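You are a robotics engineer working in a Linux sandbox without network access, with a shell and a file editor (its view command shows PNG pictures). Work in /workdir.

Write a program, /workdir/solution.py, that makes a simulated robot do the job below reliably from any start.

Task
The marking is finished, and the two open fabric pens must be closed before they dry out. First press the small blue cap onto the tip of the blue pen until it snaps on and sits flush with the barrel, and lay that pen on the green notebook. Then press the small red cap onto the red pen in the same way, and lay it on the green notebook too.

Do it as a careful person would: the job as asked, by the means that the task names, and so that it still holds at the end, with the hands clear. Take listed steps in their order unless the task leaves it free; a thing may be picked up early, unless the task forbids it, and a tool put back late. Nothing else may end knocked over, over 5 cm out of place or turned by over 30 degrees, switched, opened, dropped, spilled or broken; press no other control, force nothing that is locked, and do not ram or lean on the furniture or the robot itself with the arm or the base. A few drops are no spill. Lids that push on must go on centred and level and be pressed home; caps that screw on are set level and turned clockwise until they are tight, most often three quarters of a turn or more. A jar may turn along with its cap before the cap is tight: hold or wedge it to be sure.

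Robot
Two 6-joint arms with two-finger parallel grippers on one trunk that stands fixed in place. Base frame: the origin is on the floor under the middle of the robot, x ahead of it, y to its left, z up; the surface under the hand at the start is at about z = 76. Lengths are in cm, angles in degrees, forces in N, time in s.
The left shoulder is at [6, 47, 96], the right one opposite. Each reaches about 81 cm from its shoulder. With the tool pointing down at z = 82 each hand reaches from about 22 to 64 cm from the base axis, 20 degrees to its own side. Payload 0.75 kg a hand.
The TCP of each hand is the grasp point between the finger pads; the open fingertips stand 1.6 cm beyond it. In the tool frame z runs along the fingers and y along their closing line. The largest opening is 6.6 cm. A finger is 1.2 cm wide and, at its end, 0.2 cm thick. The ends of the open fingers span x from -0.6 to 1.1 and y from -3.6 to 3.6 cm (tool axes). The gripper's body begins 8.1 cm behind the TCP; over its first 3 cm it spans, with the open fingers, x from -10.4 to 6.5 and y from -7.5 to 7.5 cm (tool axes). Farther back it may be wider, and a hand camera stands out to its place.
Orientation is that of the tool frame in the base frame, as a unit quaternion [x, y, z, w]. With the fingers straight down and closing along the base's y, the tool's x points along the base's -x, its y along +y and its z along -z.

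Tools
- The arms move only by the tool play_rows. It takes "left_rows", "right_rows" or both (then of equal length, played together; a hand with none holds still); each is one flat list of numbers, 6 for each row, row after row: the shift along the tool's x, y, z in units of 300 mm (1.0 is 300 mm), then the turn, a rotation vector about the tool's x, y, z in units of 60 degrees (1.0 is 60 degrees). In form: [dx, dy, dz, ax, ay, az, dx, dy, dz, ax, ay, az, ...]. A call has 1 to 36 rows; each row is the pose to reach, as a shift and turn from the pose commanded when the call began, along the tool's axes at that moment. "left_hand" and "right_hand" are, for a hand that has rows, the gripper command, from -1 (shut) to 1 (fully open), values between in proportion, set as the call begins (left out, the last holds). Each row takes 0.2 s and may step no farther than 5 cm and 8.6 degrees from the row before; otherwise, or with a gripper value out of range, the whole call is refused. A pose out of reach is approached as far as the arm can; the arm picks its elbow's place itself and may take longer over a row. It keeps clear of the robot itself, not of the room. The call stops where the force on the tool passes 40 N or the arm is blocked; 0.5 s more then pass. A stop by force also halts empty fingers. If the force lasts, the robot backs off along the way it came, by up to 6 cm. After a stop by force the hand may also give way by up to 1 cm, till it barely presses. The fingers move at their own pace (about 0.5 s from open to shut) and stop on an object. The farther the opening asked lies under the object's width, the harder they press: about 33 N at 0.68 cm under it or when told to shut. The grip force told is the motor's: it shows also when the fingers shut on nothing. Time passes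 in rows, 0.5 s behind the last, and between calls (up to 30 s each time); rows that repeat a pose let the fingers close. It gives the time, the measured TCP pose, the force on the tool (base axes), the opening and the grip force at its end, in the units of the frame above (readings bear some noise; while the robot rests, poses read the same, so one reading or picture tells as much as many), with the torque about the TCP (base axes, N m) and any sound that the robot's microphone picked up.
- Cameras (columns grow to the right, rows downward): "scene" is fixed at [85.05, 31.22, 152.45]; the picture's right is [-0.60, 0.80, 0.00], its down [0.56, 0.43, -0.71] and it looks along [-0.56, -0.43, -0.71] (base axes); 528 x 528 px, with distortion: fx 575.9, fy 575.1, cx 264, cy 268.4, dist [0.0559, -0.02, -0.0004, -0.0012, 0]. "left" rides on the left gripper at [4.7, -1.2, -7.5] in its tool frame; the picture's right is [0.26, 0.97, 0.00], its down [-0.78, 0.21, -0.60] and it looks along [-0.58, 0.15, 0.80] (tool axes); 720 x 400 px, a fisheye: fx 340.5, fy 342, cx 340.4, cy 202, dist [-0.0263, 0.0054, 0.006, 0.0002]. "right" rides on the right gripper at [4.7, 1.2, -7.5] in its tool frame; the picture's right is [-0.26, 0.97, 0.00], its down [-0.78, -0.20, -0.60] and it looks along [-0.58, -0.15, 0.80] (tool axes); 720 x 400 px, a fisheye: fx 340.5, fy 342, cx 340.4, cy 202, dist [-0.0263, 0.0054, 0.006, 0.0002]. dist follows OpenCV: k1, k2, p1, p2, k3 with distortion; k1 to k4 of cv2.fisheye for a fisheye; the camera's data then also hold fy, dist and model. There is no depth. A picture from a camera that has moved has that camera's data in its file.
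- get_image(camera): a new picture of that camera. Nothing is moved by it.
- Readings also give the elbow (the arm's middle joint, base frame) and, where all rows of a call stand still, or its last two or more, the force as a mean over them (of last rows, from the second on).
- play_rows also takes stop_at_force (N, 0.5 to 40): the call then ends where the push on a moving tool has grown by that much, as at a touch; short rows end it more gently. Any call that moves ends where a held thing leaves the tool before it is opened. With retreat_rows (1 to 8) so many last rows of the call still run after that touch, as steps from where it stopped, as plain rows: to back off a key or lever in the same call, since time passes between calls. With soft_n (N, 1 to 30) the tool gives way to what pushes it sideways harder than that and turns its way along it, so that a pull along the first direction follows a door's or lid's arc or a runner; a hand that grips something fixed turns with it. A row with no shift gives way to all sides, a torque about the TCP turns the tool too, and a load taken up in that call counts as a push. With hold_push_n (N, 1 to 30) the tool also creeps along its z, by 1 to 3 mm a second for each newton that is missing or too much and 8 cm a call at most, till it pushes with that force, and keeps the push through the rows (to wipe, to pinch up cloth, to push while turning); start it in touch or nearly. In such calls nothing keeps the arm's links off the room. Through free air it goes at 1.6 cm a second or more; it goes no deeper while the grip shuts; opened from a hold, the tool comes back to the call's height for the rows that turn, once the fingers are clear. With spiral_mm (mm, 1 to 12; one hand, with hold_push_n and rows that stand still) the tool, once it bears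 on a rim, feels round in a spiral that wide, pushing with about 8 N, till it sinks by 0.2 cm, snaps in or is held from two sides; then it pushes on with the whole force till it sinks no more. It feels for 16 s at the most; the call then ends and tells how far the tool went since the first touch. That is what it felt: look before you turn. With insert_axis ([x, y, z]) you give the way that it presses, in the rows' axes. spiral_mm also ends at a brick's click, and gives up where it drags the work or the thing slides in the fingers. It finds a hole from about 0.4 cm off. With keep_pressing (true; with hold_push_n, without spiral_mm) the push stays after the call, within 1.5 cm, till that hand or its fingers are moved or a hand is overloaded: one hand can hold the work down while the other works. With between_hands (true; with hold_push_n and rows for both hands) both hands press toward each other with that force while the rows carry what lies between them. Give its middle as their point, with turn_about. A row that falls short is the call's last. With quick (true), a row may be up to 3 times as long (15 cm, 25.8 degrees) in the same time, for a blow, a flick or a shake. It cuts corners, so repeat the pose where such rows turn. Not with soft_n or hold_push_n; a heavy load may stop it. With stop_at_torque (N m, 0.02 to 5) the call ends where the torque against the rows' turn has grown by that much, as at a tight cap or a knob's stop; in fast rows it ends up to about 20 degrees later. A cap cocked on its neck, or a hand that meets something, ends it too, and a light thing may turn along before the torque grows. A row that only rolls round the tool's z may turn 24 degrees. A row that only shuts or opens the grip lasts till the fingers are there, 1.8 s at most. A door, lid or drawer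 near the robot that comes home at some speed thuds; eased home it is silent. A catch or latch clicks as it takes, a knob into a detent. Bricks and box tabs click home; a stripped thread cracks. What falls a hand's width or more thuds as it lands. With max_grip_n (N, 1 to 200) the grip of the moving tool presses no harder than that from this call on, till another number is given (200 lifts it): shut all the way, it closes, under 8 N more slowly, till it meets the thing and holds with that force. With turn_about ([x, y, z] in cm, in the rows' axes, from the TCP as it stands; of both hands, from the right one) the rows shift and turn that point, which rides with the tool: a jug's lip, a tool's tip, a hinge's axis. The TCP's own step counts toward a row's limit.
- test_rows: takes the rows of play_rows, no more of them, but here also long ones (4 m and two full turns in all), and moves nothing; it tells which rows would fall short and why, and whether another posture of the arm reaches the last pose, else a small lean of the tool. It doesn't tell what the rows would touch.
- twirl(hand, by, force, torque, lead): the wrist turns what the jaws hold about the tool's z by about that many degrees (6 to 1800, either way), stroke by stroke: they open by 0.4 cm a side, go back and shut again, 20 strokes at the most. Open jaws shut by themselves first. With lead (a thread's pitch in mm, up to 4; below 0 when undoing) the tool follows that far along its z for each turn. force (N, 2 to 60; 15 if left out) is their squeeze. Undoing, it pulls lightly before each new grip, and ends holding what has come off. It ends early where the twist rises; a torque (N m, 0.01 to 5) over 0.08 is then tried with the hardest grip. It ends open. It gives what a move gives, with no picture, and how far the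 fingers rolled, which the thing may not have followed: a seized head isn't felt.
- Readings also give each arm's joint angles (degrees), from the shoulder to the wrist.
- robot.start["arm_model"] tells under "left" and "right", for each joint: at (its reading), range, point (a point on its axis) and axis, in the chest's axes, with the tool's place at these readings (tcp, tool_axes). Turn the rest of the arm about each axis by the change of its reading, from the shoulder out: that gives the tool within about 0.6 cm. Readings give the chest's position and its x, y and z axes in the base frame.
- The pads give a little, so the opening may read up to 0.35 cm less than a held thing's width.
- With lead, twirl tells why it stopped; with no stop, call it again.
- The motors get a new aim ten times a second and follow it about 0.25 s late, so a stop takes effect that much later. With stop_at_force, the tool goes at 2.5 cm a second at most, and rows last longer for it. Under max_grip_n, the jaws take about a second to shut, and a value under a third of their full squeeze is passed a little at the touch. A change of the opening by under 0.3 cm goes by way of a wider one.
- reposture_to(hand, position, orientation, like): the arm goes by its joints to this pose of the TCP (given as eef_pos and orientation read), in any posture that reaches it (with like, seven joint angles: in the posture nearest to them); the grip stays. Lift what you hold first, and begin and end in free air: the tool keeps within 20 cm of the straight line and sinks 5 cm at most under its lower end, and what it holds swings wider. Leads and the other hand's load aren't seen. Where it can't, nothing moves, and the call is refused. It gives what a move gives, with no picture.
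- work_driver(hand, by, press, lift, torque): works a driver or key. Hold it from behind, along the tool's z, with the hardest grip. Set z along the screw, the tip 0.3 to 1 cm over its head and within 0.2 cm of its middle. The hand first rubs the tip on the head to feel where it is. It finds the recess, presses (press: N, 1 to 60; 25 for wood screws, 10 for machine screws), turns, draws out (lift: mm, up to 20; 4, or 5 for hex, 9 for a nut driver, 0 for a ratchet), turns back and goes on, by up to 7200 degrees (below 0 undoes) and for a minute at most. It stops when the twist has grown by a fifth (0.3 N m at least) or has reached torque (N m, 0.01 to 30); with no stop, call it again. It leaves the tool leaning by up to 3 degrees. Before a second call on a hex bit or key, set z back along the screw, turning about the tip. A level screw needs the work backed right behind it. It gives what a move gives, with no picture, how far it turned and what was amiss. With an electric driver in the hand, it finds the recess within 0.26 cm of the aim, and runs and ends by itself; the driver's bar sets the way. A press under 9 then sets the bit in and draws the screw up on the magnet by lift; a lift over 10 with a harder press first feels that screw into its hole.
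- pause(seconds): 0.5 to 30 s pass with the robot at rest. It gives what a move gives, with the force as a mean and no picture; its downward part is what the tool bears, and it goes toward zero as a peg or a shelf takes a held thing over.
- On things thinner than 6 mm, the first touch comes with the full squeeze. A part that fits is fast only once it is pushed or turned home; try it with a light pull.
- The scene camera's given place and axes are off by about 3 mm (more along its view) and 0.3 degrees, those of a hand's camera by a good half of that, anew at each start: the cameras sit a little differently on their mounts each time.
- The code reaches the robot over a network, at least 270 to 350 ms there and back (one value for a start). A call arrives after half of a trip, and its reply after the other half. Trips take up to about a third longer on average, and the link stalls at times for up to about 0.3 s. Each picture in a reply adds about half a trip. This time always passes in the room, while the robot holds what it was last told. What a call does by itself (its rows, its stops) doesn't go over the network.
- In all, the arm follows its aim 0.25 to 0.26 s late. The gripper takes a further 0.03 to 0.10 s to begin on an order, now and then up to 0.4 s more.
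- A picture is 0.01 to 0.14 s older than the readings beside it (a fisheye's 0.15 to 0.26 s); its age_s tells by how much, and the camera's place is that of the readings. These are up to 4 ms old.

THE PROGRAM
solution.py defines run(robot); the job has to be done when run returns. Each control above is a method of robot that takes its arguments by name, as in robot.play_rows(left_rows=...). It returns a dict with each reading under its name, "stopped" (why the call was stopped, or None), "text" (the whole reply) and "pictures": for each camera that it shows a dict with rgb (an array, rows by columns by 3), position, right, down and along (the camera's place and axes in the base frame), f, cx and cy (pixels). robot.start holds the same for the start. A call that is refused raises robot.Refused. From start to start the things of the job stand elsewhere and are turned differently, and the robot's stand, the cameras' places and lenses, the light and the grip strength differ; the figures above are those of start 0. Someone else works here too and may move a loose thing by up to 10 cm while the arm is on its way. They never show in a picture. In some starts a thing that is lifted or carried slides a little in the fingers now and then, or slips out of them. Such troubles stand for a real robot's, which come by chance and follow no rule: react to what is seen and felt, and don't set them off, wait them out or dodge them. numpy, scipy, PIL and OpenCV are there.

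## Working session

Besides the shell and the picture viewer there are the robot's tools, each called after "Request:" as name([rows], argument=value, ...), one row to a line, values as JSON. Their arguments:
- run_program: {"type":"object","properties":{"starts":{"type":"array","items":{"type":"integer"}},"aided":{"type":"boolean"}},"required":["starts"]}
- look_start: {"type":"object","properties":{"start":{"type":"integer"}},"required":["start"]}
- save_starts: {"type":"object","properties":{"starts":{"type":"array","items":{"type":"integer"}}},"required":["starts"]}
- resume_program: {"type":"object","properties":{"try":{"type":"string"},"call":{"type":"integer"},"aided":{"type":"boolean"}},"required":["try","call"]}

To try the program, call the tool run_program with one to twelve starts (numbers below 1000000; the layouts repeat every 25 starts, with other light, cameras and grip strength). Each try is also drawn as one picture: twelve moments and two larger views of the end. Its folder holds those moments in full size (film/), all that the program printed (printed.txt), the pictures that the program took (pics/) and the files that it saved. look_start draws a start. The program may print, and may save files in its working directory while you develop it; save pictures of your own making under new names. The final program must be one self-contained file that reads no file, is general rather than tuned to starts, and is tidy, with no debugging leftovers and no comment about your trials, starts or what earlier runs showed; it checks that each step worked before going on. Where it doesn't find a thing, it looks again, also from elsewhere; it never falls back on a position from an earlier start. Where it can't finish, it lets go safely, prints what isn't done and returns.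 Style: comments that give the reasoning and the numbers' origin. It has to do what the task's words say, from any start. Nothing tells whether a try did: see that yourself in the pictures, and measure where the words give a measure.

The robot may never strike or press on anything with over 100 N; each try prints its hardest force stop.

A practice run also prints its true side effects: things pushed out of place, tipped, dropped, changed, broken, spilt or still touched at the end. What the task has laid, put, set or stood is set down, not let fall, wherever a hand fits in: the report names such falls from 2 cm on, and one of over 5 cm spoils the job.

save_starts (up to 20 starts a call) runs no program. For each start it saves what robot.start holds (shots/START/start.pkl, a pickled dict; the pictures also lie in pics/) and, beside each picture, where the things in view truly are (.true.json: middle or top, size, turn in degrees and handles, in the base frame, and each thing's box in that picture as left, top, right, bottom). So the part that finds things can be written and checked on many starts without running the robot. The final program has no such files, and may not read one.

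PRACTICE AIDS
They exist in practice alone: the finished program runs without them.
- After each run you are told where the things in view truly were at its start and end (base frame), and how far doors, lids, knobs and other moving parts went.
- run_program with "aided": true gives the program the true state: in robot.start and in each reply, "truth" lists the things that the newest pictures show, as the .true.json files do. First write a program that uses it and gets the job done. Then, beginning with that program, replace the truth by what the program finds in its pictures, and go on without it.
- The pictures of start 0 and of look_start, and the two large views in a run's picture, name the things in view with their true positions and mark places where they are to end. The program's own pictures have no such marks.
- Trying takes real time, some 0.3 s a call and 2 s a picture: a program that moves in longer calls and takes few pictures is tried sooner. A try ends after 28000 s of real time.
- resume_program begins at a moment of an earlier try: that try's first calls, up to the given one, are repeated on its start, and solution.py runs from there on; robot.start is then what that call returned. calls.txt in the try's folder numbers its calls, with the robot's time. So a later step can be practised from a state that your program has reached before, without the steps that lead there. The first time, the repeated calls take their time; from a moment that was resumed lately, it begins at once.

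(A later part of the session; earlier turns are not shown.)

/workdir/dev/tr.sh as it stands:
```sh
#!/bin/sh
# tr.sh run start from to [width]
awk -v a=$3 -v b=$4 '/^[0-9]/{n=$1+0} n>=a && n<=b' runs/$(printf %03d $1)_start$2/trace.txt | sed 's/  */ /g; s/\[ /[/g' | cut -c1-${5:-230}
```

```bash
cd /workdir && sed -n 1,330p src/40_job.py
```

```text
# ----------------------------------------------------------------- the job

# Places on an arm's own side. Capping is where one hand reaches from above and the other
# level, high enough to clear the standing caps; the hands meet there about 110 degrees
# apart, so their cameras look along planes at right angles. Handing over is midway.
HOME = np.array([30.0, 30.0, 98.0])
CAPPING = np.array([34.0, 18.0, 89.5])
HANDOVER = np.array([37.0, 0.0, 96.0])

SPACING = 3.6    # between the grips of two hands on one pen
SITE_SIZE = 65   # how far from the rest a thing of the job is looked for
TRIES = 10


class Hold(namedtuple("Hold", "place lean")):
    """Where along a pen the pads are, and by how much its tip leans away from the hand."""

    @classmethod
    def of(cls, held):
        return cls((PADS - held.middle) @ held.axis, np.degrees(np.arcsin(held.axis[2])))


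# The hold to aim for, and the least and the most that will do. For capping, the fingers
# must stay below the cap's rim; a pen that leans toward its hand makes the two grippers
# meet, and one that leans away or stands high hides the cap behind a finger. For laying,
# a lean of 20 gains 7 in reach, and the gripper's body has to clear the table.
HOLDS = {
    "pen": (Hold(1.9, 0), Hold(0.8, -11), Hold(3.0, 11)),
    "capped": (Hold(-1.7, 20), Hold(-6.0, -32), Hold(4.0, 47)),
}


def sits_well(held):
    _, least, most = HOLDS[held.kind]
    return all(low < value < high for low, value, high in zip(least, Hold.of(held), most))


def held_endwise(cap):
    """Whether a cap points along the fingers, as when it was picked up standing."""
    return cap.axis[2] < -0.7


def in_hand_leeway(held, pose, slide, tilt):
    """The leeway of a held rod: it may slide along its axis and pivot between the pads.

    The other ways it is fixed, and only the camera's mount errs (0.15, under a degree).
    """
    axis, closing = pose.R @ held.axis, pose.R[:, 1]
    normal, lever = np.cross(closing, axis), (held.middle - PADS) @ held.axis
    shifts = [np.append(way, np.zeros(3)) for way in (slide * axis, 0.15 * normal, 0.15 * closing)]
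    tilts = [np.radians(np.append(lever * way, way)) for way in (tilt * normal, 0.7 * closing)]
    return np.column_stack(shifts + tilts)


def held_match(view, colour, held, pose, slides):
    """A held rod as the hand's camera shows it, and whether it has clearly slid."""
    def attempt(slid_by, slide, tilt, probes):
        guess = held._replace(middle=held.at(slid_by))
        match = locate(evidence, guess.in_base(pose), in_hand_leeway(guess, pose, slide, tilt), probes)
        return match._replace(cost=match.cost + abs(slid_by))

    evidence = Evidence(view, colour, [held.in_base(pose)], 1.0)
    still = attempt(0, 0.25, 2.5, 0)
    slid = min((attempt(by, 1.0, 12, 80) for by in slides), key=lambda match: match.cost)
    # Shadows and glints alone make the freer fit better by up to 1 on a cap, 3 on a pen.
    clearly = slid.cost < still.cost - (2 if held.kind == "cap" else 4)
    return (slid if clearly else still), clearly


def paired_match(views, colour, holds, offset, doubt):
    """Fit pen and cap together to the pictures of the two hands that hold them.

    The offset between the arms' readings (a shift at the nib and a tilt, known to some cm
    of doubt) moves the pen in the cap's picture, and the cap the other way in the pen's.
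    Returns the better offset, the cap, and the matches of the far cap and the far pen.
    """
    guesses = [held.in_base(pose) for held, pose in holds]
    spread = block_diag(leeway(guesses[0], doubt, 4 + doubt, UP, max(0.6, doubt / 2)),
                        *(in_hand_leeway(*hold, 0.3, 5) for hold in holds))

    def placed(x):
        between, *slides = np.split(spread @ x, 3)
        pen, cap = (guess.changed(slide) for guess, slide in zip(guesses, slides))
        shift, tilt = np.split(offset + between, 2)
        lever = (cap.middle - pen.at(NIB)) @ pen.axis
        return ((pen, cap.changed(-np.append(shift + lever * tilt, tilt))),
                (cap, pen.changed(np.append(shift - NIB * tilt, tilt))))

    def misfits(x, blur):
        return np.concatenate([e.misfits(rods, blur) for e, rods in zip(evidence, placed(x))])

    evidence = [Evidence(view, colour, rods, 0.3 + 2 * doubt) for view, rods in zip(views, placed(np.zeros(15)))]
    best, _ = fit(misfits, 15, int(150 * doubt))
    matches = [e.judge(far, hidden_by=own) for e, (own, far) in zip(evidence, placed(best))]
    return offset + (spread @ best)[:6], placed(best)[1][0], *matches


class Job:
    def __init__(self, robot):
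        self.robot = robot
        readings = dict(robot.start)
        self.arms = left, right = [Arm(robot, readings, side) for side in ("left", "right")]
        left.other, right.other = right, left
        self.colour = None
        self.places = {}      # (colour, kind): where that thing was last seen at rest
        self.taken_from = {}  # kind: where it was picked up, a free spot to put it back
        self.mirages = []     # where the scene camera showed a thing that was not there
        self.book = None
        scene = View(robot.start["pictures"]["scene"])
        # Nothing else here is blue, so the blue things tell where the work lies.
        self.site = HANDOVER
        for key in product(("blue", "red"), ("pen", "cap")):
            for rod in resting_rods(scene, *key, self.site, SITE_SIZE)[:1]:
                self.places[key] = rod
                if key[0] == "blue":
                    self.site = rod.middle

    def view(self, camera):
        return View(self.robot.get_image(camera=camera)["pictures"][camera])

    def holder(self, kind):
        return next((arm for arm in self.arms if arm.held and arm.held.kind == kind), None)

    def nearest_arm(self, point):
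        return min(self.arms, key=lambda arm: norm(point - arm.shoulder))

    def go_home(self, arm):
        arm.travel(arm.hanging(HOME * arm.mirror))

    def make_way(self, arm, point):
        """Keep a hand 25 from where the other will work: each stands out up to 10.4."""
        here, home = arm.pose.p, (HOME + [-6, 8, -8]) * arm.mirror
        wrist = arm.pose.backed(arm.hand).p
        if min(norm(flat(part - point)) for part in (here, wrist)) < 25:
            stops = [p for p in np.linspace(here, home, 12) if norm(flat(p - point)) > 26
                     and arm.strain(arm.hanging(p)) < 10]
            arm.travel(arm.hanging((stops + [home])[0]))

    # Finding things

    def overlook(self, arm, spot):
        """A hand camera's picture of the table round a spot and beyond it."""
        R = arm.hanging(spot).R
        # The fingers hide least at 14 degrees from the tool's axis, 4.7 ahead of the camera.
        offers = [(lean, Pose(flat(spot) + (TABLE + 16) * UP
                              + R[:, 0] * (22 * np.tan(np.radians(lean + 14)) - 4.7), R @ turn(-lean * Y)))
                  for lean in range(0, 45, 5)]
        pose = easiest(arm, offers)
        if pose:
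            self.make_way(arm.other, pose.p)
            arm.travel(pose, None if arm.held else OPEN)
        return self.view(arm.side)

    def searching_views(self):
        """Ever more pictures of the table, each with whether it is from afar."""
        yield self.view("scene"), True
        for arm in sorted(self.arms, key=lambda arm: -arm.pose.p[2]):
            self.go_home(arm)
        yield self.view("scene"), True
        for heading, arm, reach in product((50, 75, 20, -10), self.arms[::-1], (34, 47, 62)):
            way = turn(-heading * UP) @ X * arm.mirror
            yield self.overlook(arm, arm.shoulder + reach * way), False

    def whereabouts(self, kind):
        """Roughly where a thing rests."""
        key = self.colour, kind
        views = self.searching_views()
        while key not in self.places:
            view, from_afar = next(views, (None, None))
            if view is None:
                raise LookupError(f"the {self.colour} {kind} is nowhere in sight")
            held = [arm.held.in_base(arm.pose) for arm in self.arms if arm.held]
            for rod in resting_rods(view, *key, self.site, SITE_SIZE):
                ray = unit(rod.middle - view.eye)[None]
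                in_hand = any(clearance(view.eye, ray, other)[0] < 1.5 for other in held)
                disproved = any(norm(rod.middle - p) < 2 for p in self.mirages)
                if not in_hand and not (from_afar and disproved) and \
                        any(grip_pose(arm, rod) for arm in self.arms):
                    self.places.setdefault(key, rod)
        return self.places[key]

    def find_book(self):
        """Gather green until it spans the notebook; glare may hide it from the scene camera."""
        points = green_points(self.view("scene"))
        if len(points):
            self.book = Book.around(points)
            if self.book.whole:
                return
        views = self.searching_views()
        while not self.book:
            view, _ = next(views, (None, None))
            if view is None:
                raise LookupError("the green notebook is nowhere in sight")
            if len(green_points(view)):
                self.book = Book.around(green_points(view))
        arm, points = self.nearest_arm(self.book.middle), points[:0]
        for ahead in (-7, 6, -11, 12, 0):
            spot = self.book.middle + ahead * arm.outward(self.book.middle)
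            points = np.vstack([points, green_points(self.overlook(arm, spot))])
            if len(points):
                self.book = Book.around(points)
                if self.book.whole:
                    return
        self.book = None
        raise Setback("the notebook could not be made out")

    def inspect(self, arm, rod):
        """A resting thing as seen from close by, and that picture; follows it if it was moved."""
        key = self.colour, rod.kind
        for _ in range(4):
            pose = viewing_pose(arm, rod)
            if not pose:
                break
            self.make_way(arm.other, pose.p)
            arm.travel(pose, OPEN)
            view = self.view(arm.side)
            seen = resting_rods(view, *key, rod.middle, 14)
            if not seen:
                self.mirages.append(self.places.pop(key, rod).middle)
                break
            if rod.kind != "pen" and not seen[0].stands and seen[0].axis @ rod.axis < 0:
                seen[0] = seen[0].reversed()   # from above, both its ends look alike
            moved = norm(seen[0].spine() - rod.spine(), axis=1).max()
            turned = seen[0].axis @ rod.axis < 0.8
            rod = self.places[key] = seen[0]
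            if moved < 5 and not turned:
                return rod, view
        raise Setback(f"the {self.colour} {rod.kind} is not where it was seen")

    def regard(self, arm, slides=(0,)):
        """A held thing as its hand's camera shows it, and that picture.

        One camera tells depth poorly, so the hold is noted anew only where it clearly slid.
        """
        arm.check_grip()
        view = self.view(arm.side)
        match, slid = held_match(view, self.colour, arm.held, arm.pose, slides)
        if slid:
            arm.held = match.rod.in_tool(arm.pose)
        return match.rod, view

    def sight(self, arm, rod, sideways, depth):
        """A thing that a hand is to take, some cm from a guess; whether all of it shows; the eye."""
        evidence = Evidence(self.view(arm.side), self.colour, [rod], 0.5 + 2.5 * sideways)
        spread = leeway(rod, sideways, 4 + sideways, arm.pose.R[:, 2], depth, 6 * depth)
        match = locate(evidence, rod, spread, probes=int(140 * sideways))
        if match.agrees < 0.6 or match.filled < 0.15:
            raise Setback(f"the {self.colour} {rod.kind} is not before the {arm.side} hand")
        # Either may be low alone: the one by reflections, the other by fingers and shade.
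        return match.rod, 3 * match.agrees + match.filled > 3.45, evidence.eye

    def close_in(self, arm, pen, grasp):
        """Bring a hand to 3 before its grasp on the pen in the other; return the pen as it saw it."""
        def look(distance, aside, opening, *doubts):
            goal = grasp(pen)
            arm.travel(goal.shifted(goal.R @ [(distance - 3) / 2, aside, -distance]), opening)
            arm.other.check_grip()
            return self.sight(arm, pen, *doubts)

        for _ in range(5):
            # The readings of two level hands differ by up to 5, so the hand comes near
            # only once it has the whole pen before its fingers.
            guess, (pen, clear, _) = pen, look(7, 0, OPEN, 2.5, 1.0)
            if not clear or norm(pen.middle - guess.middle) > 2.5:
                continue
            # Shade or lettering eats the barrel's edges, so that it looks up to 2 farther
            # than it is. Two looks from side to side tell its depth to 0.2.
            pens, clears, eyes = zip(*(look(7, aside, OPEN, 0.6, 0.8) for aside in (-2, 2)))
            if all(clears):
                pen = triangulated(pens, eyes)
                guess, (pen, clear, _) = pen, look(3, 0, AJAR, 0.5, 0.04)
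                if clear and norm(pen.middle - guess.middle) < 1:
                    return pen
        raise Setback(f"the {arm.side} hand gets no clear sight of the pen")

    # Taking and putting

    def pick(self, arm, rod, place=0.0):
        def hover(height, tolerance):
            goal = grip_pose(arm, rod, place)
            if not goal:
                raise Setback(f"the {arm.side} hand cannot reach the {rod.kind}")
            arm.settle(goal.shifted(height * UP), UP, tolerance, 4.0 if rod.stands else AJAR)

        self.put_back(arm)
        rod, _ = self.inspect(arm, rod)
        hover(2.5, 0.6)
        # A hand's error in angle shifts things sideways in its picture, but hardly in depth.
        rod, clear, _ = self.sight(arm, rod, 0.6, 0.3)
        if not clear:
            raise Setback(f"the {self.colour} {rod.kind} does not lie as it did")
        if rod.stands:
            hover(0.0, 0.2)
        else:
            hover(2.0, 0.2)
            arm.lower()
        arm.grip(rod)
        self.taken_from[rod.kind] = self.places.pop((self.colour, rod.kind))
        arm.shift(8 * UP)
        if rod.kind != "cap":   # one that was moved at the last moment may be held anywhere
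            self.regard(arm, [by for by in range(-9, 12, 3) if abs(Hold.of(arm.held).place - by) < NIB])

    def hand_over(self, giver, hold):
        """Pass a pen in the air, both hands level, as nearly into a hold as the giver leaves room."""
        taker, kind = giver.other, giver.held.kind
        taken = Hold.of(giver.held).place
        places = [min(hold.place, taken - SPACING), max(hold.place, taken + SPACING)]
        place = min(places, key=lambda p: abs(p - hold.place) if 0.7 - NIB < p < SHOULDER - 0.7 else np.inf)
        axis = turn(hold.lean * Y) @ -X
        wanted = Rod(kind, PADS - [0, 0, 0.3] - place * axis, axis)
        outward = np.array([arm.outward(HANDOVER)[:2] for arm in (giver, taker)])
        slant = np.linalg.solve(outward, [giver.held.axis[2], axis[2]])
        slant /= max(1, norm(slant) / 0.8)
        rod = Rod(kind, HANDOVER, np.append(slant, np.sqrt(1 - slant @ slant)))

        def onto(arm, held, rod):
            return pose_for(held, rod, np.cross(rod.axis, arm.outward(HANDOVER)))

        self.put_back(taker)
        self.make_way(taker, HANDOVER)
        giver.travel(onto(giver, giver.held, rod))
        rod, _ = self.regard(giver)
        try:
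            rod = self.close_in(taker, rod, lambda rod: onto(taker, wanted, rod))
            goal = onto(taker, wanted, rod)
            taker.settle(goal, back=-goal.R[:, 2], tolerance=0.3)
            taker.grip(rod)
        except Setback:
            taker.shift(-6 * taker.aim.R[:, 2])
```

```bash
cd /workdir && sed -n 331,610p src/40_job.py; cat dev/trace.py; cat dev/build.sh
```

```text
            raise
        giver.release()
        giver.shift(-7 * giver.aim.R[:, 2])
        self.go_home(giver)

    def resting_pose(self, arm, offers):
        """The easiest pose that brings the held thing onto one of some priced rods."""
        poses = []
        for (price, rod), roll in product(offers, (0, -8, 8, -16, 16, -24, 24)):
            closing = arm.sideways(rod.middle) if rod.stands else np.cross(rod.axis, UP) * arm.held.axis[0]
            poses.append((price + 3 * abs(roll), pose_for(arm.held, rod, turn(roll * rod.axis) @ closing)))
        return easiest(arm, poses)

    def set_down(self, arm, goal):
        arm.settle(goal.shifted(2.5 * UP), tolerance=0.5)
        if not arm.lower():
            raise Setback("nothing bears the thing where it was to be laid")
        self.places[self.colour, arm.held.kind] = arm.held.in_base(arm.pose)
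        arm.lift_off()     # or the opening fingers would drag the notebook along
        arm.release(1.7)   # the pen comes to rest between the fingers and cannot roll off
        arm.shift(6 * UP, AJAR)

    def put_back(self, arm):
        """Set what a hand holds down where it was picked up, by the other hand if need be."""
        if not arm.held:
            return
        kind = arm.held.kind
        origin = self.taken_from.get(kind) or self.taken_from["pen"]
        if kind == "cap" and arm.held.stands:
            # One that is held mouth up is set down aslant, to topple and be taken lying.
            axis = UP if held_endwise(arm.held) else unit(0.7 * arm.outward(origin.middle) - UP)
            rods = [Rod(kind, flat(origin.middle) + (TABLE + CAP_HALF) * UP, axis)]
        else:
            rods = [Rod(kind, flat(origin.middle) + (TABLE + 0.6) * UP, turn(yaw * UP) @ X)
                    for yaw in range(0, 360, 15)]
        goal = self.resting_pose(arm, [(20 * norm(r.axis - origin.axis), r) for r in rods])
        if goal:
            self.make_way(arm.other, goal.p)
            arm.travel(goal.shifted(8 * UP))
            self.set_down(arm, goal)
        elif kind != "cap" and not arm.other.held and self.nearest_arm(origin.middle) is arm.other:
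            self.hand_over(arm, Hold(-2, 35))
            self.put_back(arm.other)
        else:
            raise Setback(f"the {arm.side} hand finds no place for the {kind}")

    def fetch_pen(self, arm, kind):
        """Get a pen to sit well in a hand: if need be from the other hand, or there and back."""
        hold = HOLDS[kind][0]
        meanwhile = Hold(hold.place - np.copysign(SPACING, hold.place), 0)
        if not self.holder(kind):
            rod = self.whereabouts(kind)
            own = grip_pose(arm, rod, hold.place)
            if own and sits_well(rod.in_tool(own)) or not grip_pose(arm.other, rod, meanwhile.place):
                self.pick(arm, rod, hold.place)
            else:
                self.pick(arm.other, rod, meanwhile.place)
        for _ in range(4):
            giver = self.holder(kind)
            self.regard(giver)
            if giver is arm and sits_well(arm.held):
                return
            self.hand_over(giver, meanwhile if giver is arm else hold)
        raise Setback("the pen keeps sliding in the fingers")

    # Capping

    def line_up(self, holder, presser):
        """Bring the cap's mouth just over the nib.

        Each camera tells well what is off sideways in its picture, and the two together
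        tell all. `pen` is the pen where the pressing hand has to meet it.
        Returns the pen's axis, the gap left, and whether the cap's lower end looks closed.
        """
        pen, cap = (arm.held.in_base(arm.pose) for arm in (holder, presser))
        offset, located, outward = np.zeros(6), False, presser.outward(pen.middle)
        # Until both cameras have shown the other hand's part, the cap stays well clear,
        # and to the side where neither it nor the holder's finger blocks a view.
        # A level hand sees only 2.7 below the cap, so it first looks from beside the pen.
        wary = [(3.0, 1.5, 1.4)] if held_endwise(presser.held) else [(-2.0, -8.0, 2.4), (1.5, 0.7, 1.0)]
        for _ in range(8):
            gap, beyond, doubt = (1.2, 0.0, 0.4) if located else wary[0]
            wary = wary[-1:]
            wanted = Rod("cap", pen.at(NIB + gap + CAP_HALF) + beyond * outward, pen.axis)
            goal = pose_for(cap.in_tool(presser.pose), wanted, presser.sideways(pen.middle))
            presser.settle(goal, tolerance=0.3 * doubt)
            holder.check_grip()
            views = [self.view(arm.side) for arm in (holder, presser)]
            holds = [(arm.held, arm.pose) for arm in (holder, presser)]
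            offset, cap, far_cap, far_pen = paired_match(views, self.colour, holds, offset, doubt)
            if far_pen.agrees < 0.7 or far_pen.filled < 0.35:
                raise Setback("the pen does not show below the cap")
            pen, located = far_pen.rod, far_cap.agrees > 0.8 and far_cap.filled > 0.2
            way = cap.at(-CAP_HALF) - pen.at(NIB)
            # The cone guides the cap from 0.35 off, and the soft arms yield a few degrees.
            if located and norm(across(way, pen.axis)) < 0.17 \
                    and cap.axis @ pen.axis > np.cos(np.radians(4.5)):
                return pen.axis, way @ pen.axis, views[0].shows(self.colour, far_cap.rod.at(-CAP_HALF))
        raise Setback("the cap would not line up with the pen")

    def press(self, holder, presser, axis, gap):
        """Push the cap down the pen's axis until it snaps; tell whether the nib went in.

        The two arms act as a spring of 2.5 N for each cm by which the command leads.
        Friction takes up to 1 of that lead and the snap about 2; from 8 on the pen slides.
        A cap that sits a few degrees askew binds, so it is rocked while it is pushed.
        """
        apart = (presser.pose.p - holder.pose.p) @ axis
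        tilts = [turn(3 * turn(way * axis) @ holder.pose.R[:, 1]) for way in range(0, 390, 30)]
        heard, pushed, advance = "", 0.0, 0.0
        while "snap" not in heard and pushed - advance < 6.5 and advance < gap + NIB - SHOULDER + 2:
            poses = [presser.aim.shifted(-0.5 * axis)]
            if pushed - advance > 1.5:
                if advance < gap + 1:
                    return False
                neck = presser.held.in_base(poses[0]).at(0.7 - CAP_HALF)
                poses += [poses[0].turned(tilt, neck) for tilt in tilts] + poses
            heard = presser.play(poses)
            holder.check_grip()
            pushed += 0.5
            advance = apart - (presser.pose.p - holder.pose.p) @ axis
        heard += presser.shift(-0.5 * axis)   # seats it against the barrel
        heard += presser.shift((pushed + 0.5 - advance) * axis)   # unloads the arms
        if "snap" not in heard:
            raise Setback("the cap did not snap on")
        return True

    def wears_cap(self, arm):
        """Whether the held pen's outline fits better with a cap than without."""
        arm.check_grip()
        pens = [arm.held._replace(kind=kind).in_base(arm.pose) for kind in ("capped", "pen")]
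        evidence = Evidence(self.view(arm.side), self.colour, pens[:1], 1.0)
        capped, bare = (locate(evidence, pen, in_hand_leeway(arm.held, arm.pose, 0.3, 5)) for pen in pens)
        return capped.cost < bare.cost + 5   # a finger hides some of a cap; a bare tip wins by 10

    def close_pen(self):
        if self.holder("capped") or (self.colour, "capped") in self.places:
            return
        if not self.book:
            self.find_book()
        presser = self.holder("cap") or self.nearest_arm(self.book.middle)
        if not self.holder("cap") and not grip_pose(presser, self.whereabouts("cap")):
            presser = presser.other
        holder = presser.other
        self.fetch_pen(holder, "pen")
        if presser.held and presser.held.axis @ (X + UP) > 0.3:   # the wrong way round
            self.put_back(presser)
        if not presser.held:
            self.pick(presser, self.whereabouts("cap"))

        pen = Rod("pen", CAPPING * presser.mirror if held_endwise(presser.held) else HANDOVER, UP)
        cap = Rod("cap", pen.at(NIB + 5 + CAP_HALF), UP)
        self.make_way(holder, pen.middle)
        for arm, rod in ((presser, cap), (holder, pen)):
            arm.check_grip()
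            arm.travel(pose_for(arm.held, rod, arm.sideways(pen.middle)))
            self.regard(arm)   # the cap first, while the pen is not yet behind it
        try:
            if not sits_well(holder.held):
                raise Setback("the pen has slid in the fingers")
            axis, gap, upside_down = self.line_up(holder, presser)
            if not self.press(holder, presser, axis, gap):
                if upside_down:
                    presser.held = presser.held.reversed()
                raise Setback("the nib has not gone into the cap")
            holder.held = holder.held._replace(kind="capped")
            presser.release()
        finally:
            presser.shift(max(0, cap.middle[2] + 1 - presser.aim.p[2]) * UP)
            self.go_home(presser)
        if not self.wears_cap(holder):
            holder.held = holder.held._replace(kind="pen")
            raise Setback("the cap has not stayed on the pen")

    # Laying

    def laying_pose(self, arm):
        """Where to lay the pen: well inside the notebook's edges, and clear of the other pen."""
        laid = [rod.spine() for (colour, kind), rod in self.places.items() if kind == "capped"]
        offers = []
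        for yaw, x, y in product(range(0, 360, 15), range(-4, 5, 2), range(-5, 6)):
            axis = self.book.R @ turn(yaw * UP) @ X
            middle = flat(self.book.middle + self.book.R @ [x, y, 0]) + (BOOK_TOP + 0.6) * UP
            rod = Rod("capped", middle - CAPPED_MIDDLE * axis, axis)
            margin = self.book.margins(rod.spine()).min()
            room = min([norm(rod.spine()[:, None] - other, axis=2).min() for other in laid] + [4])
            if margin > 0 and room > 2.5:
                offers.append((15 * max(0, 3.5 - margin) + 15 * (4 - room) + 4 * abs(abs(y) - 2), rod))
        pose = self.resting_pose(arm, offers)
        if not pose:
            raise Setback("no free place on the notebook is within reach")
        return pose

    def lay(self, arm):
        goal = self.laying_pose(arm)
        self.make_way(arm.other, goal.p)
        arm.travel(goal.shifted(8 * UP))
        # Green outside the notebook's edges, beyond each camera's error, means it has moved.
        for view, error in ((self.regard(arm)[1], 3.0), (self.view("scene"), 2.2)):
            if np.sum(self.book.margins(green_points(view)) < -error) > 20:
                self.find_book()
                break
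        if not sits_well(arm.held):
            raise Setback("the pen has slid in the fingers")
        goal = self.laying_pose(arm)
        arm.travel(goal.shifted(7 * UP))
        self.set_down(arm, goal)

    def lies_on_book(self, arm):
        """Look whether the pen, with its cap on, rests on the green."""
        rod = self.whereabouts("capped")
        if not viewing_pose(arm, rod):
            return False
        rod, view = self.inspect(arm, rod)
        return Evidence(view, self.colour, [rod], 1).on_cover(rod) \
            and self.book.margins(rod.spine()).min() > -1.5

    def deliver(self):
        if not self.book:
            self.find_book()
        arm = self.nearest_arm(self.book.middle)
        if self.holder("capped") or not self.lies_on_book(arm):
            self.fetch_pen(arm, "capped")
            self.lay(arm)
            if not self.lies_on_book(arm):
                self.book = None
                raise Setback(f"the {self.colour} pen does not lie on the notebook")

    # Seeing it through

    def persist(self, colour, step):
        """Do a step, going on after each setback from how things then stand."""
        self.colour, troubles = colour, []
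        for left in reversed(range(TRIES)):
            try:
                for arm in self.arms:
                    arm.check_grip()
                if len(set(troubles)) < len(troubles):   # the same one twice: take fresh grips
                    troubles = []
                    self.empty_hands()
                return step()
            except Setback as setback:
                if not left:
                    raise
                troubles.append(str(setback))
                print(f"Trying again: {setback}.")

    def empty_hands(self):
        """Set down whatever is held; a cap first, as a pen may have to change hands for it."""
        for kind in ("cap", "pen", "capped"):
            with suppress(Setback, self.robot.Refused):
                if self.holder(kind):
                    self.put_back(self.holder(kind))

    def withdraw(self):
        self.empty_hands()
        for arm in self.arms:
            with suppress(Setback, self.robot.Refused):
                self.go_home(arm)


def run(robot):
    job = Job(robot)
    steps = [("blue", job.close_pen, "cap the blue pen"),
             ("blue", job.deliver, "lay the blue pen on the notebook"),
             ("red", job.close_pen, "cap the red pen"),
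             ("red", job.deliver, "lay the red pen on the notebook"),
             ("blue", job.deliver, "see that the blue pen still lies there")]
    try:
        while steps:
            job.persist(*steps[0][:2])
            steps.pop(0)
        print("Both pens are capped and lie on the notebook.")
    except (Setback, LookupError, robot.Refused) as trouble:
        print(f"Giving up: {trouble}. Not done: {'; '.join(step[2] for step in steps)}.")
    job.withdraw()

# ---- development tracing (not part of the final program)
import pickle, traceback, functools
np.set_printoptions(precision=2, suppress=True, linewidth=200)
import builtins, sys
OUT = []
def print(*a, **k):
    OUT.append(' '.join(map(str, a)))
    if 'V' in globals() or not (OUT[-1][0].isdigit() or OUT[-1].startswith('      TRUE') or 'heard: snap' in OUT[-1]): builtins.print(NOW['n'], OUT[-1][:600 if 'Traceback' not in OUT[-1] else None])
LOG = []; NOW = {'t': 0, 'n': 0}
def _show(x):
    if isinstance(x, Arm): return x.side
    if isinstance(x, Match): return f'{_show(x.rod)} a{x.agrees:.2f} f{x.filled:.2f} c{x.cost:.1f}'
    if isinstance(x, Rod): return f'{x.kind}{x.middle}{x.axis}'
    if isinstance(x, Pose): return f'P{x.p}z{x.R[:,2]}x{x.R[:,0]}'
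    if isinstance(x, View): return f'view{getattr(x,"n",0)}'
    if isinstance(x, (Job, Evidence)): return ''
    if isinstance(x, np.ndarray): return str(x) if x.size < 7 else ''
    if isinstance(x, (list, tuple)): return '[' + ', '.join(map(_show, x)) + ']'
    if isinstance(x, float): return f'{x:.2f}'
    return str(x)
def _note(view, rod): LOG.append(('fit', getattr(view, 'n', 0), tuple(rod), JOB[0].colour))
def _trace(owner, name):
    f = owner[name] if isinstance(owner, dict) else getattr(owner, name)
    @functools.wraps(f)
    def g(*a, **k):
        try: r = f(*a, **k)
        except Exception as e:
            print(f"{NOW['n']} {NOW['t']:.0f}s {name}", *map(_show, a), 'RAISED', repr(e)); raise
        extra = ''; shown = a; res = r
        arms = [x for x in a if isinstance(x, Arm)]
        if name == 'grip': extra = ' held ' + ' '.join(_show(x.held) + f' w{x.opening}' for x in arms)
        if name in ('settle', 'lower'): extra = f' at {arms[0].pose.p} lead {arms[0].lead}'; shown = a[:2]
        if name == 'held_match':
            _note(a[0], r[0].rod); shown = [a[0], a[2]]; res = [r[0]._replace(rod=r[0].rod.in_tool(a[3])), r[1]]; extra = f'gain {LAST[-2].cost - LAST[-1].cost:.1f}'
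        if name == 'paired_match':
            cap, pen = r[1], r[3].rod; way = cap.at(-CAP_HALF) - pen.at(NIB); shown = [a[4] if len(a) > 4 else k['doubt']]; res = r[0]
            extra = ' '.join(f'a{m.agrees:.2f} f{m.filled:.2f}' for m in r[2:]) + f' OFF {across(way, pen.axis)} gap {way@pen.axis:.2f} ang {np.degrees(cap.axis-pen.axis)}'
            for v, m in zip(a[0], r[2:]): _note(v, m.rod)
            _note(a[0][1], cap)
        if name == 'sight': extra = f'a{LAST[-1].agrees:.2f} f{LAST[-1].filled:.2f}'; LOG.append(('fit', NOW['n'], tuple(r[0]), a[0].colour))
        if name == 'resting_rods' and r and JOB[0]: _note(a[0], r[0])
        if name == 'find_book': extra = f'{a[0].book.middle} {a[0].book.size}'
        print(f"{NOW['n']} {NOW['t']:.0f}s {name}", *map(_show, shown), '->', _show(res), extra)
        return r
    if isinstance(owner, dict): owner[name] = g
    else: setattr(owner, name, g)
for _n in ('held_match', 'paired_match', 'resting_rods'): _trace(globals(), _n)
for _n in ('settle', 'lower', 'grip'): _trace(Arm, _n)
for _n in ('find_book', 'sight', 'press', 'hand_over', 'laying_pose', 'lies_on_book', 'wears_cap', 'set_down', 'overlook'): _trace(Job, _n)
_locate = locate; LAST = []
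def locate(*a, **k):
    LAST.append(_locate(*a, **k)); return LAST[-1]
_view = Job.view
JOB = [None]
def _view2(self, camera):
    JOB[0] = self; v = _view(self, camera); v.n = NOW['n']; return v
Job.view = _view2
class Spy:
    def __init__(s, r):
        s.r = r; s.start = r.start; s.Refused = r.Refused; s.last = None
        LOG.append(('call', 0, 'start', dict(r.start)))
    def __getattr__(s, name):
        def call(**k):
            rep = getattr(s.r, name)(**k); NOW['n'] += 1; NOW['t'] = rep.get('t', NOW['t'])
            LOG.append(('call', NOW['n'], name, dict(rep)))
            t = [l for l in rep['text'].split('\n') if not l.startswith(('left_', 'right_', 'chest', 't:', 'left joints', 'right joints', 'taken', 'stops so far'))]
            if t: print('   !!', NOW['n'], t)
            if name == 'get_image' and 'truth' in rep:
                now = [(o['name'][:7], o['centre'], o.get('yaw'), o.get('tilt')) for o in rep['truth'] if 'pen' in o['name'] or 'note' in o['name']]
                new = [o for o in now if o not in (s.last or [])]; s.last = (s.last or []) + new
                if new: print('      TRUE', new)
            return rep
        return call
if 'DROP' in globals():   # practice: let go of a thing once, right after lifting it
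    _pick = Job.pick
    def _pick2(self, arm, rod, *a):
        _pick(self, arm, rod, *a); key = self.colour, rod.kind
        if key in DROP:
            yaw, tip, down = DROP.pop(key); yaw *= np.sin(1e3 * self.robot.start["left_eef_pos"][0]); P = arm.aim; arm.play(arm.path(Pose(P.p - down * UP, turn(yaw * UP) @ P.R @ turn(-tip * Y))))
            held = arm.held; arm.release(); arm.held = held; arm.play([arm.aim] * 4, 0.0)
    Job.pick = _pick2
_run = run
def run(robot):
    try: _run(Spy(robot))
    except Exception: print(traceback.format_exc())
    if 'V' not in globals(): pickle.dump(LOG, open('log.pkl', 'wb')); open('trace.txt', 'w').write('\n'.join(OUT) + '\n')
#!/bin/sh
# build.sh [dev [extra line]]: join the sources into solution.py (dev: with tracing; e.g. "DROP={('blue','cap'):(yaw,tip,down)}")
cd /workdir && cat src/*.py > solution.py && [ "$1" = dev ] && echo "$2" >> solution.py && cat dev/trace.py >> solution.py
python3 -m py_compile solution.py && rm -rf __pycache__ && wc -l solution.py
```

```bash
cd /workdir && python3 dev/full.py 018_22:137,138,148,149,217,218; cat dev/t_pair.py; cat dev/full.py; dev/tr.sh 18 22 120 150 230
```

```text
"""python3 dev/t_pair.py run_start[:calls to draw] ...: redo the mating fits of logged runs"""
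import glob,re,sys
for f in sorted(glob.glob('src/*.py'))+['dev/draw.py']: exec(open(f).read())
ims=[]
def rod(s):
    k,a,b=re.match(r'([a-z]+)\[([^]]*)\]\[([^]]*)\]',s).groups(); return Rod(k,np.array(a.split(),float),unit(np.array(b.split(),float)))
for a in sys.argv[1:]:
    run,_,want=a.partition(':'); want=[int(w) for w in want.split(',') if w]; L,C=load(run); n,s=run.split('_'); d=f'runs/{int(n):03d}_start{s}/'
    H={}; off=None; prev=-9; cnt=0
    for l in open(glob.glob(d+'trace.txt')[0] if glob.glob(d+'trace.txt') else d+'printed.txt'):
        if ' grip ' in l and ' held ' in l: r=rod(l.split(' held ')[1]); H[r.kind]=r,l.split()[3]; cnt=0
        if 'resting_rods' in l: col=l.split()[4]
        if 'paired_match' not in l: continue
        n=int(l.split()[0]); cnt+=1
        if cnt>5 or want and n>max(want): continue
        if n-prev>7: off=np.zeros(6)
        prev=n; t=time.time(); vs=[viewof(C[n-1]),viewof(C[n])]; holds=[(H[k][0],posof(C[n],H[k][1])) for k in('pen','cap')]
        off,cap,fc,fp=paired_match(vs,col,holds,off,.4 if off.any() else 1.4)
        way=cap.at(-CAP_HALF)-fp.rod.at(NIB); T=sorted([np.array(o['centre']) for o in C[n]['truth'] if 'pen' in o['name'] and o['centre'][2]>80],key=lambda p:p[2]); ct=cap.in_tool(holds[1][1])
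        print(run,n,f'{time.time()-t:.1f}s',off[:5],f'{fc.agrees:.2f} {fc.filled:.2f} {fp.agrees:.2f} {fp.filled:.2f}',across(way,fp.rod.axis)[:2],f'gap {way@fp.rod.axis:.2f}/{norm(T[-1]-T[0])-8.45:.2f}',np.degrees(cap.axis-fp.rod.axis)[:2].round(1),f'piv {np.degrees(ct.axis[0]-holds[1][0].axis[0]):.0f}','WAS',re.sub(' +',' ',l.split('OFF')[1].strip()))
        if n in want: ims+=[strip(vs[0],col,[fc.rod],f'{run}:{n-1}',1.2),strip(vs[1],col,[cap,fp.rod],str(n),1.2)]
if ims: mont(ims,min(10,len(ims)),'/tmp/m.png')
"""python3 dev/full.py run:call,call ...: overlay the logged fits on whole pictures"""
import glob,sys
for f in ('src/10_head.py','src/20_vision.py','dev/draw.py'): exec(open(f).read())
ims=[]
for a in sys.argv[1:]:
    run,want=a.split(':'); L,C=load(run)
    for n in map(int,want.split(',')):
        F=[e for e in L if e[0]=='fit' and e[1]==n]; v=viewof(C[n]); col=[e for e in L if e[0]=='fit' and e[1]<=n+1][-1][3]
        im=draw(v,col,[Rod(*e[2]) for e in F],(110,0,610,400),1); cv2.putText(im,f'{run}:{n}',(4,20),0,.7,(255,0,255),2); ims.append(im)
mont(ims,min(3,len(ims)),'/tmp/m.png')
120 196s grip left pen[27.21 8.81 76.4 ][-0.05 1. -0.04] -> None held pen[2.31 0. 1.31][-1. 0. 0.03] w0.88
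 TRUE [('red fab', [26.7, 9.0, 83.1], 107.0, 87)]
122 198s held_match view122 pen[2.31 0. 1.31][-1. 0. 0.03] -> [pen[2.11 -0.06 1.27][-1. 0. 0.] a0.99 f1.00 c32.3, False] gain -9.1
 TRUE [('red fab', [26.8, 9.0, 83.2], 107.0, 87)]
123 198s held_match view123 pen[2.31 0. 1.31][-1. 0. 0.03] -> [pen[2.1 -0.09 1.23][-1. 0. 0.01] a0.98 f1.00 c26.7, False] gain 1.6
 TRUE [('red fab', [26.8, 8.9, 83.3], 105.0, 87)]
125 202s resting_rods view125 red cap [30.94 -16.51 77.67] 14 -> [cap[31.1 -17.18 77.87][-0.02 0.01 1. ]] 
126 205s settle right P[31.32 -16.9 81.87]z[0. 0. -1.]x[-0.64 -0.76 0. ] -> None at [31.41 -16.78 82.22] lead [-0.24 -0.19 -0.7 ]
 TRUE [('red fab', [26.8, 8.8, 83.4], 103.0, 87)]
127 205s sight right cap[31.1 -17.18 77.87][-0.02 0.01 1. ] 0.60 0.30 -> [cap[31.13 -17.2 77.87][-0.03 -0. 1. ], True, [27.36 -19.6 89.7 ]] a1.00 f1.00
128 208s settle right P[31.34 -16.94 79.37]z[0. 0. -1.]x[-0.64 -0.76 0. ] -> None at [31.28 -17.08 79.37] lead [-0.18 -0.05 -0.71]
129 210s grip right cap[31.13 -17.2 77.87][-0.03 -0. 1. ] -> None held cap[0.21 0. 1.46][0.01 0. -1. ] w1.16
 TRUE [('red fab', [26.9, 8.7, 83.6], 99.0, 88), ('pen cap', [33.8, -17.8, 101.8], -93.0, 2)]
132 214s held_match view132 cap[0.21 0. 1.46][0.01 0. -1. ] -> [cap[0.24 0.06 1.53][0.02 0. -1. ] a0.97 f0.96 c5.8, False] gain 0.2
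 TRUE [('red fab', [32.2, -18.5, 88.7], -68.0, 4), ('pen cap', [33.8, -17.8, 102.1], -93.0, 2)]
135 222s held_match view135 pen[2.31 0. 1.31][-1. 0. 0.03] -> [pen[2.25 0.12 1.39][-1. 0. 0.01] a1.00 f0.98 c58.3, False] gain 0.3
136 225s settle right P[35.51 -16.67 101.99]z[-0.01 0.01 -1. ]x[-0.69 -0.72 0. ] -> None at [35.24 -16.73 102. ] lead [0.09 0.01 -0.72]
 TRUE [('red fab', [32.2, -18.6, 88.7], -68.0, 4), ('pen cap', [35.0, -16.7, 100.3], -90.0, 1)]
138 225s paired_match 1.40 -> [2.31 1.56 -0.21 -0.06 -0.08 -0. ] a0.93 f0.28 a0.00 f0.00 OFF [-1.39 -0.42 -0.12] gap 3.15 ang [2.42 2.25 0.21]
Trying again: the pen does not show below the cap.
 TRUE [('red fab', [32.2, -18.6, 88.8], -68.0, 4), ('pen cap', [29.7, -29.8, 96.3], -100.0, 1)]
141 231s held_match view141 pen[2.31 0. 1.31][-1. 0. 0.03] -> [pen[2.25 0.12 1.38][-1. 0. 0.02] a0.99 f0.98 c71.4, False] gain 0.3
 TRUE [('red fab', [28.4, 10.4, 89.9], 32.0, 91), ('pen cap', [33.8, -18.1, 103.1], -86.0, 1)]
144 239s held_match view144 cap[0.21 0. 1.46][0.01 0. -1. ] -> [cap[0.22 0.06 1.51][0.02 0. -1. ] a0.97 f0.95 c5.5, False] gain 0.1
 TRUE [('red fab', [32.2, -18.5, 88.6], -69.0, 4), ('pen cap', [33.9, -18.1, 103.2], -85.0, 0)]
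146 244s held_match view146 pen[2.31 0. 1.31][-1. 0. 0.03] -> [pen[2.31 0.12 1.4 ][-1. 0. 0.02] a1.00 f0.98 c49.3, False] gain 0.4
147 247s settle right P[35.44 -16.71 101.98]z[-0.01 0.01 -1. ]x[-0.69 -0.72 -0.01] -> None at [35.34 -16.74 102.14] lead [0.19 0.04 -0.88]
 TRUE [('red fab', [32.2, -18.6, 88.6], -69.0, 5), ('pen cap', [35.2, -16.7, 100.4], -86.0, 1)]
149 247s paired_match 1.40 -> [2.24 2.01 -0.6 -0.03 -0.09 -0. ] a0.95 f0.22 a0.00 f0.00 OFF [-1.2 -0.71 -0.11] gap 3.79 ang [0.28 2.58 0.18]
Trying again: the pen does not show below the cap.
```

View /tmp/m.png

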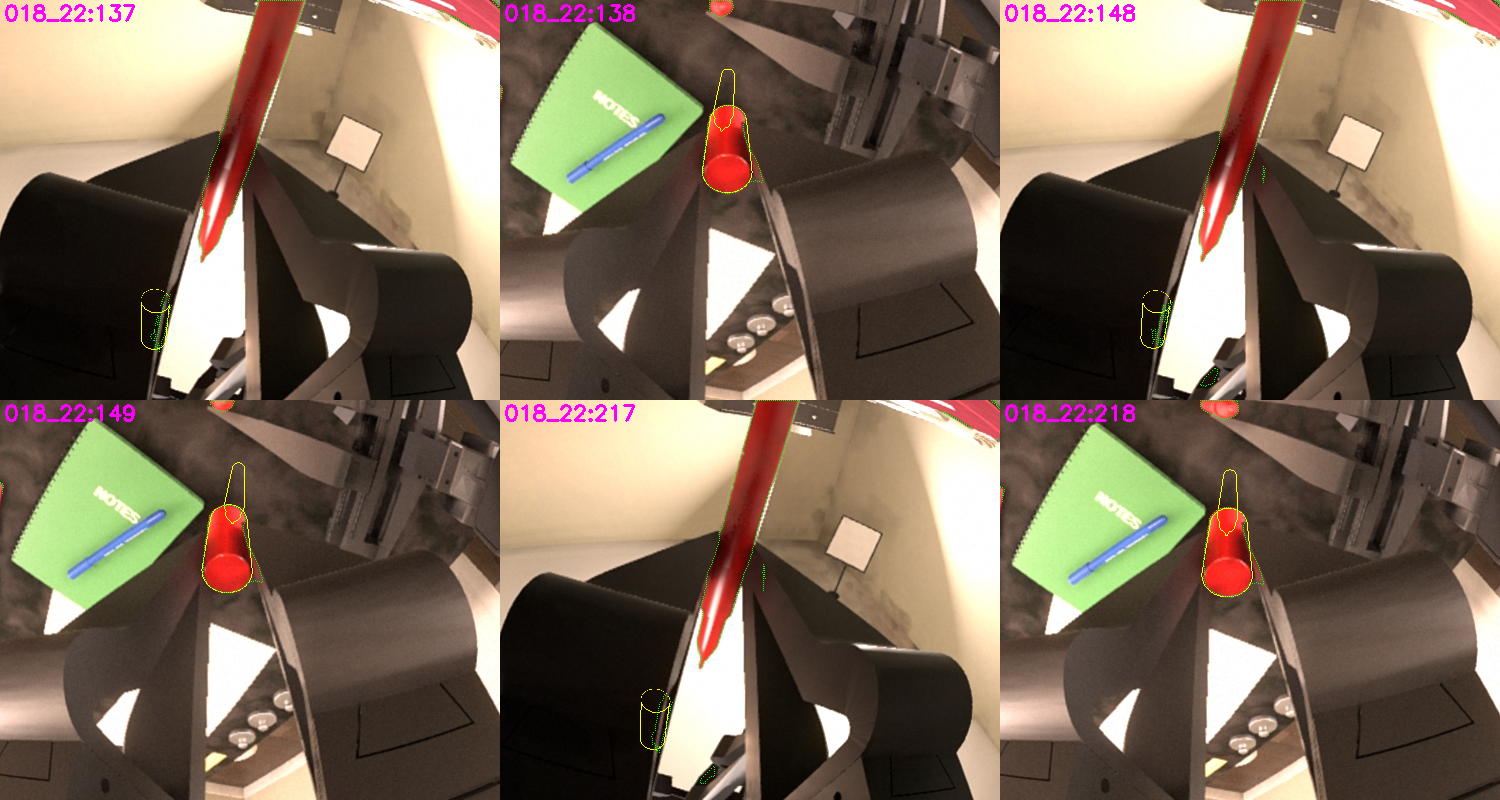

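```bash
cd /workdir && cat dev/capgrips.py; python3 dev/capgrips.py '01[68]*' 2>&1 | tail -50
```

```text
import glob,re,sys,time
for f in sorted(glob.glob('src/*.py'))+['dev/draw.py']: exec(open(f).read())
def rod(s):
    k,a,b=re.search(r'([a-z]+)\[([^]]*)\]\[([^]]*)\]',s).groups(); return Rod(k,np.array(a.split(),float),unit(np.array(b.split(),float)))
for d in sorted(glob.glob('runs/'+sys.argv[1])):
    if not glob.glob(d+'/trace.txt'): continue
    run=d[5:].replace('start',''); L,C=load(run); n=None
    for l in open(d+'/trace.txt'):
        if ' grip ' in l and 'held cap[' in l: n=int(l.split()[0]); side=l.split()[3]; h=rod(l.split('held')[1])
        if n and 'held_match' in l and '[cap[' in l:
            s=rod(l.split('->')[1]); w=[e[3][side+'_grip_width'] for e in L if e[0]=='call' and n<=e[1]<n+22 and e[2]=='play_rows']
            print(run,n,f'x {h.middle[0]:.2f} seen {s.middle[0]:.2f} z {h.middle[2]:.2f} {s.middle[2]:.2f} ax {s.axis[0]:.2f} F{C[n][side+"_finger_force"]:.0f}',*w[:12]); n=None
016_10 26 x 0.33 seen 0.25 z 1.28 1.25 ax 0.01 F25 1.16 1.21 1.16 1.16 1.16 1.16 1.16 1.16 1.16 1.16 1.16 1.16
016_10 119 x 0.20 seen 0.15 z 1.31 1.31 ax 0.00 F25 1.15 1.15 1.16 1.16 1.16 1.16 1.16 1.16 1.16 1.16 1.16 1.16
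016_14 24 x 0.24 seen 0.20 z 1.27 1.26 ax 0.01 F31 1.17 1.17 1.17 1.17 1.17 1.17 1.17 1.17 1.17 1.17 1.17 1.17
016_14 126 x 0.46 seen 0.38 z 1.61 1.51 ax 0.00 F31 1.17 1.17 1.17 1.17 1.17 1.17 1.15 1.15 1.15 1.15 1.15 1.15
016_16 25 x 0.20 seen 0.20 z 1.21 1.28 ax 0.04 F24 1.19 1.19 1.19 1.19 1.19 1.19 1.19 1.19 1.19 1.19 1.19 1.19
016_16 116 x 0.21 seen 0.19 z 1.26 1.25 ax 0.03 F24 1.16 1.16 1.16 1.16 1.16 1.16 1.16 1.16 1.16 1.16 1.16 1.16
016_18 26 x 0.19 seen 0.21 z 1.29 1.36 ax 0.02 F33 1.15 1.15 1.15 1.15 1.15 1.15 1.15 1.15 1.15 1.15 1.15 1.15
016_18 118 x 0.59 seen 0.62 z 1.60 1.64 ax 0.02 F33 1.15 1.15 1.15 1.15 1.15 1.15 1.15 1.15 1.15 1.15 1.15 1.15
016_19 25 x 0.57 seen 0.46 z 1.48 1.46 ax -0.01 F22 1.18 1.18 1.18 1.18 1.18 1.18 1.18 1.18 1.18 1.18 1.18 1.18
016_19 130 x 0.32 seen 0.26 z 1.31 1.28 ax -0.00 F22 1.18 1.18 1.18 1.18 1.18 1.18 1.18 1.18 1.18 1.18 1.18 1.18
016_20 41 x 0.25 seen 0.22 z 1.38 1.43 ax 0.04 F23 1.18 1.18 1.18 1.18 1.18 1.18 1.18 1.18 1.18 1.18 1.18 1.18
016_20 135 x 0.24 seen 0.22 z 1.44 1.47 ax 0.03 F23 1.18 1.18 1.18 1.18 1.18 1.18 1.18 1.18 1.18 1.18 1.18 1.18
016_21 28 x 0.38 seen 0.31 z 1.44 1.45 ax 0.02 F33 1.15 1.15 1.15 1.15 1.15 1.15 1.15 1.15 1.15 1.15 1.15 1.15
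016_21 115 x 0.31 seen 0.22 z 1.29 1.28 ax 0.01 F33 1.15 1.15 1.15 1.15 1.15 1.15 1.15 1.15 1.15 1.15 1.15 1.15
016_23 33 x 0.44 seen 0.42 z 1.41 1.49 ax 0.00 F33 1.18 1.15 1.15 1.15 1.15 1.15 1.15 1.15 1.15 1.15 1.15 1.15
016_23 127 x 0.56 seen 0.58 z 1.50 1.61 ax 0.02 F33 1.18 1.18 1.15 1.15 1.15 1.15 1.15 1.15 1.15 1.15 1.15 1.15
018_20 28 x 0.25 seen 0.22 z 1.36 1.41 ax 0.04 F23 1.18 1.18 1.18 1.18 1.18 1.18 1.18 1.18 1.18 1.18 1.18 1.18
018_20 128 x 0.26 seen 0.27 z 1.43 1.47 ax 0.02 F23 1.18 1.18 1.18 1.18 1.18 1.18 1.18 1.18 1.18 1.18 1.18 1.18
018_22 28 x 0.33 seen 0.32 z 1.44 1.46 ax 0.02 F33 1.16 1.16 1.16 1.16 1.16 1.16 1.16 1.16 1.16 1.16 1.16 1.16
018_22 129 x 0.21 seen 0.24 z 1.46 1.53 ax 0.02 F33 1.16 1.16 1.16 1.16 1.16 1.16 1.16 1.16 1.16 1.16 1.16 1.16
018_22 209 x 0.21 seen 0.23 z 1.31 1.37 ax 0.02 F32 1.16 1.16 1.16 1.16 1.16 1.16 1.16 1.16 1.16 1.16 1.16 1.16
018_24 56 x 0.32 seen 0.32 z 1.42 1.48 ax 0.01 F33 1.16 1.16 1.16 1.16 1.16 1.16 1.16 1.16 1.16 1.16 1.16 1.16
018_24 160 x 0.23 seen 0.20 z 1.30 1.26 ax 0.02 F33 1.16 1.16 1.16 1.16 1.16 1.16 1.16 1.16 1.16 1.16
018_25 26 x 0.33 seen 0.34 z 1.32 1.39 ax 0.02 F27 1.18 1.18 1.18 1.18 1.18 1.18 1.18 1.18 1.18 1.18 1.18 1.18
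018_25 120 x 0.39 seen 0.39 z 1.42 1.44 ax 0.02 F27 1.18 1.18 1.18 1.18 1.18 1.18 1.18 1.18 1.18 1.18 1.18 1.18
018_26 29 x 0.51 seen 0.59 z 1.57 1.69 ax -0.05 F33 1.15 1.15 1.15 1.15 1.15 1.15 1.15 1.15 1.15 1.15 1.15 1.15
018_26 128 x 0.61 seen 0.70 z 1.53 1.62 ax 0.03 F33 1.13 1.13 1.13 1.13 1.1 0.0 0.0 0.0 0.0 0.0 6.6 6.6
018_27 26 x 0.27 seen 0.19 z 1.46 1.45 ax 0.00 F29 1.12 1.12 1.12 1.12 1.12 1.12 1.12 1.12 1.12 1.12 1.12 1.12
018_27 124 x 0.42 seen 0.34 z 1.52 1.48 ax 0.00 F29 1.16 1.16 1.16 1.16 1.16 1.16 1.16 1.16 1.16 1.16 1.16 1.16
018_28 41 x 0.71 seen 0.62 z 1.57 1.55 ax 0.02 F34 1.17 1.17 1.17 1.17 1.17 1.17 1.17 1.17 1.17 1.17 1.17 1.17
018_28 135 x 0.26 seen 0.25 z 1.34 1.35 ax 0.01 F34 1.17 1.17 1.17 1.17 1.17 1.17 1.17 1.17 1.17 1.17 1.17 1.17
018_29 33 x 0.34 seen 0.34 z 1.31 1.37 ax 0.03 F31 1.16 1.16 1.16 1.16 1.16 1.16 1.16 1.16 1.16 1.16 1.16 1.16
018_29 182 x 0.45 seen 0.44 z 1.41 1.44 ax 0.02 F31 1.16 1.16 1.16 1.16 1.16 1.16 1.16 1.16 1.16 1.16 1.16 1.16
018_30 47 x 0.39 seen 0.28 z 1.44 1.42 ax 0.02 F31 1.18 1.15 1.15 1.15 1.15 1.15 1.15 1.15 1.15 1.15 1.15 1.15
018_30 172 x 0.24 seen 0.21 z 1.47 1.51 ax 0.00 F32 1.18 1.18 1.18 1.15 1.15 1.15 1.15 1.15 1.15 1.15 1.15 1.15
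018_5 45 x 0.27 seen 0.32 z 1.30 1.40 ax 0.04 F33 1.16 1.16 1.16 1.16 1.16 1.16 1.16 1.16 1.16 1.16 1.16 1.16
018_5 170 x 0.19 seen 0.25 z 1.21 1.30 ax 0.04 F32 1.16 1.16 1.16 1.16 1.16 1.16 1.16 1.16 1.16 1.16 1.16 1.16
```

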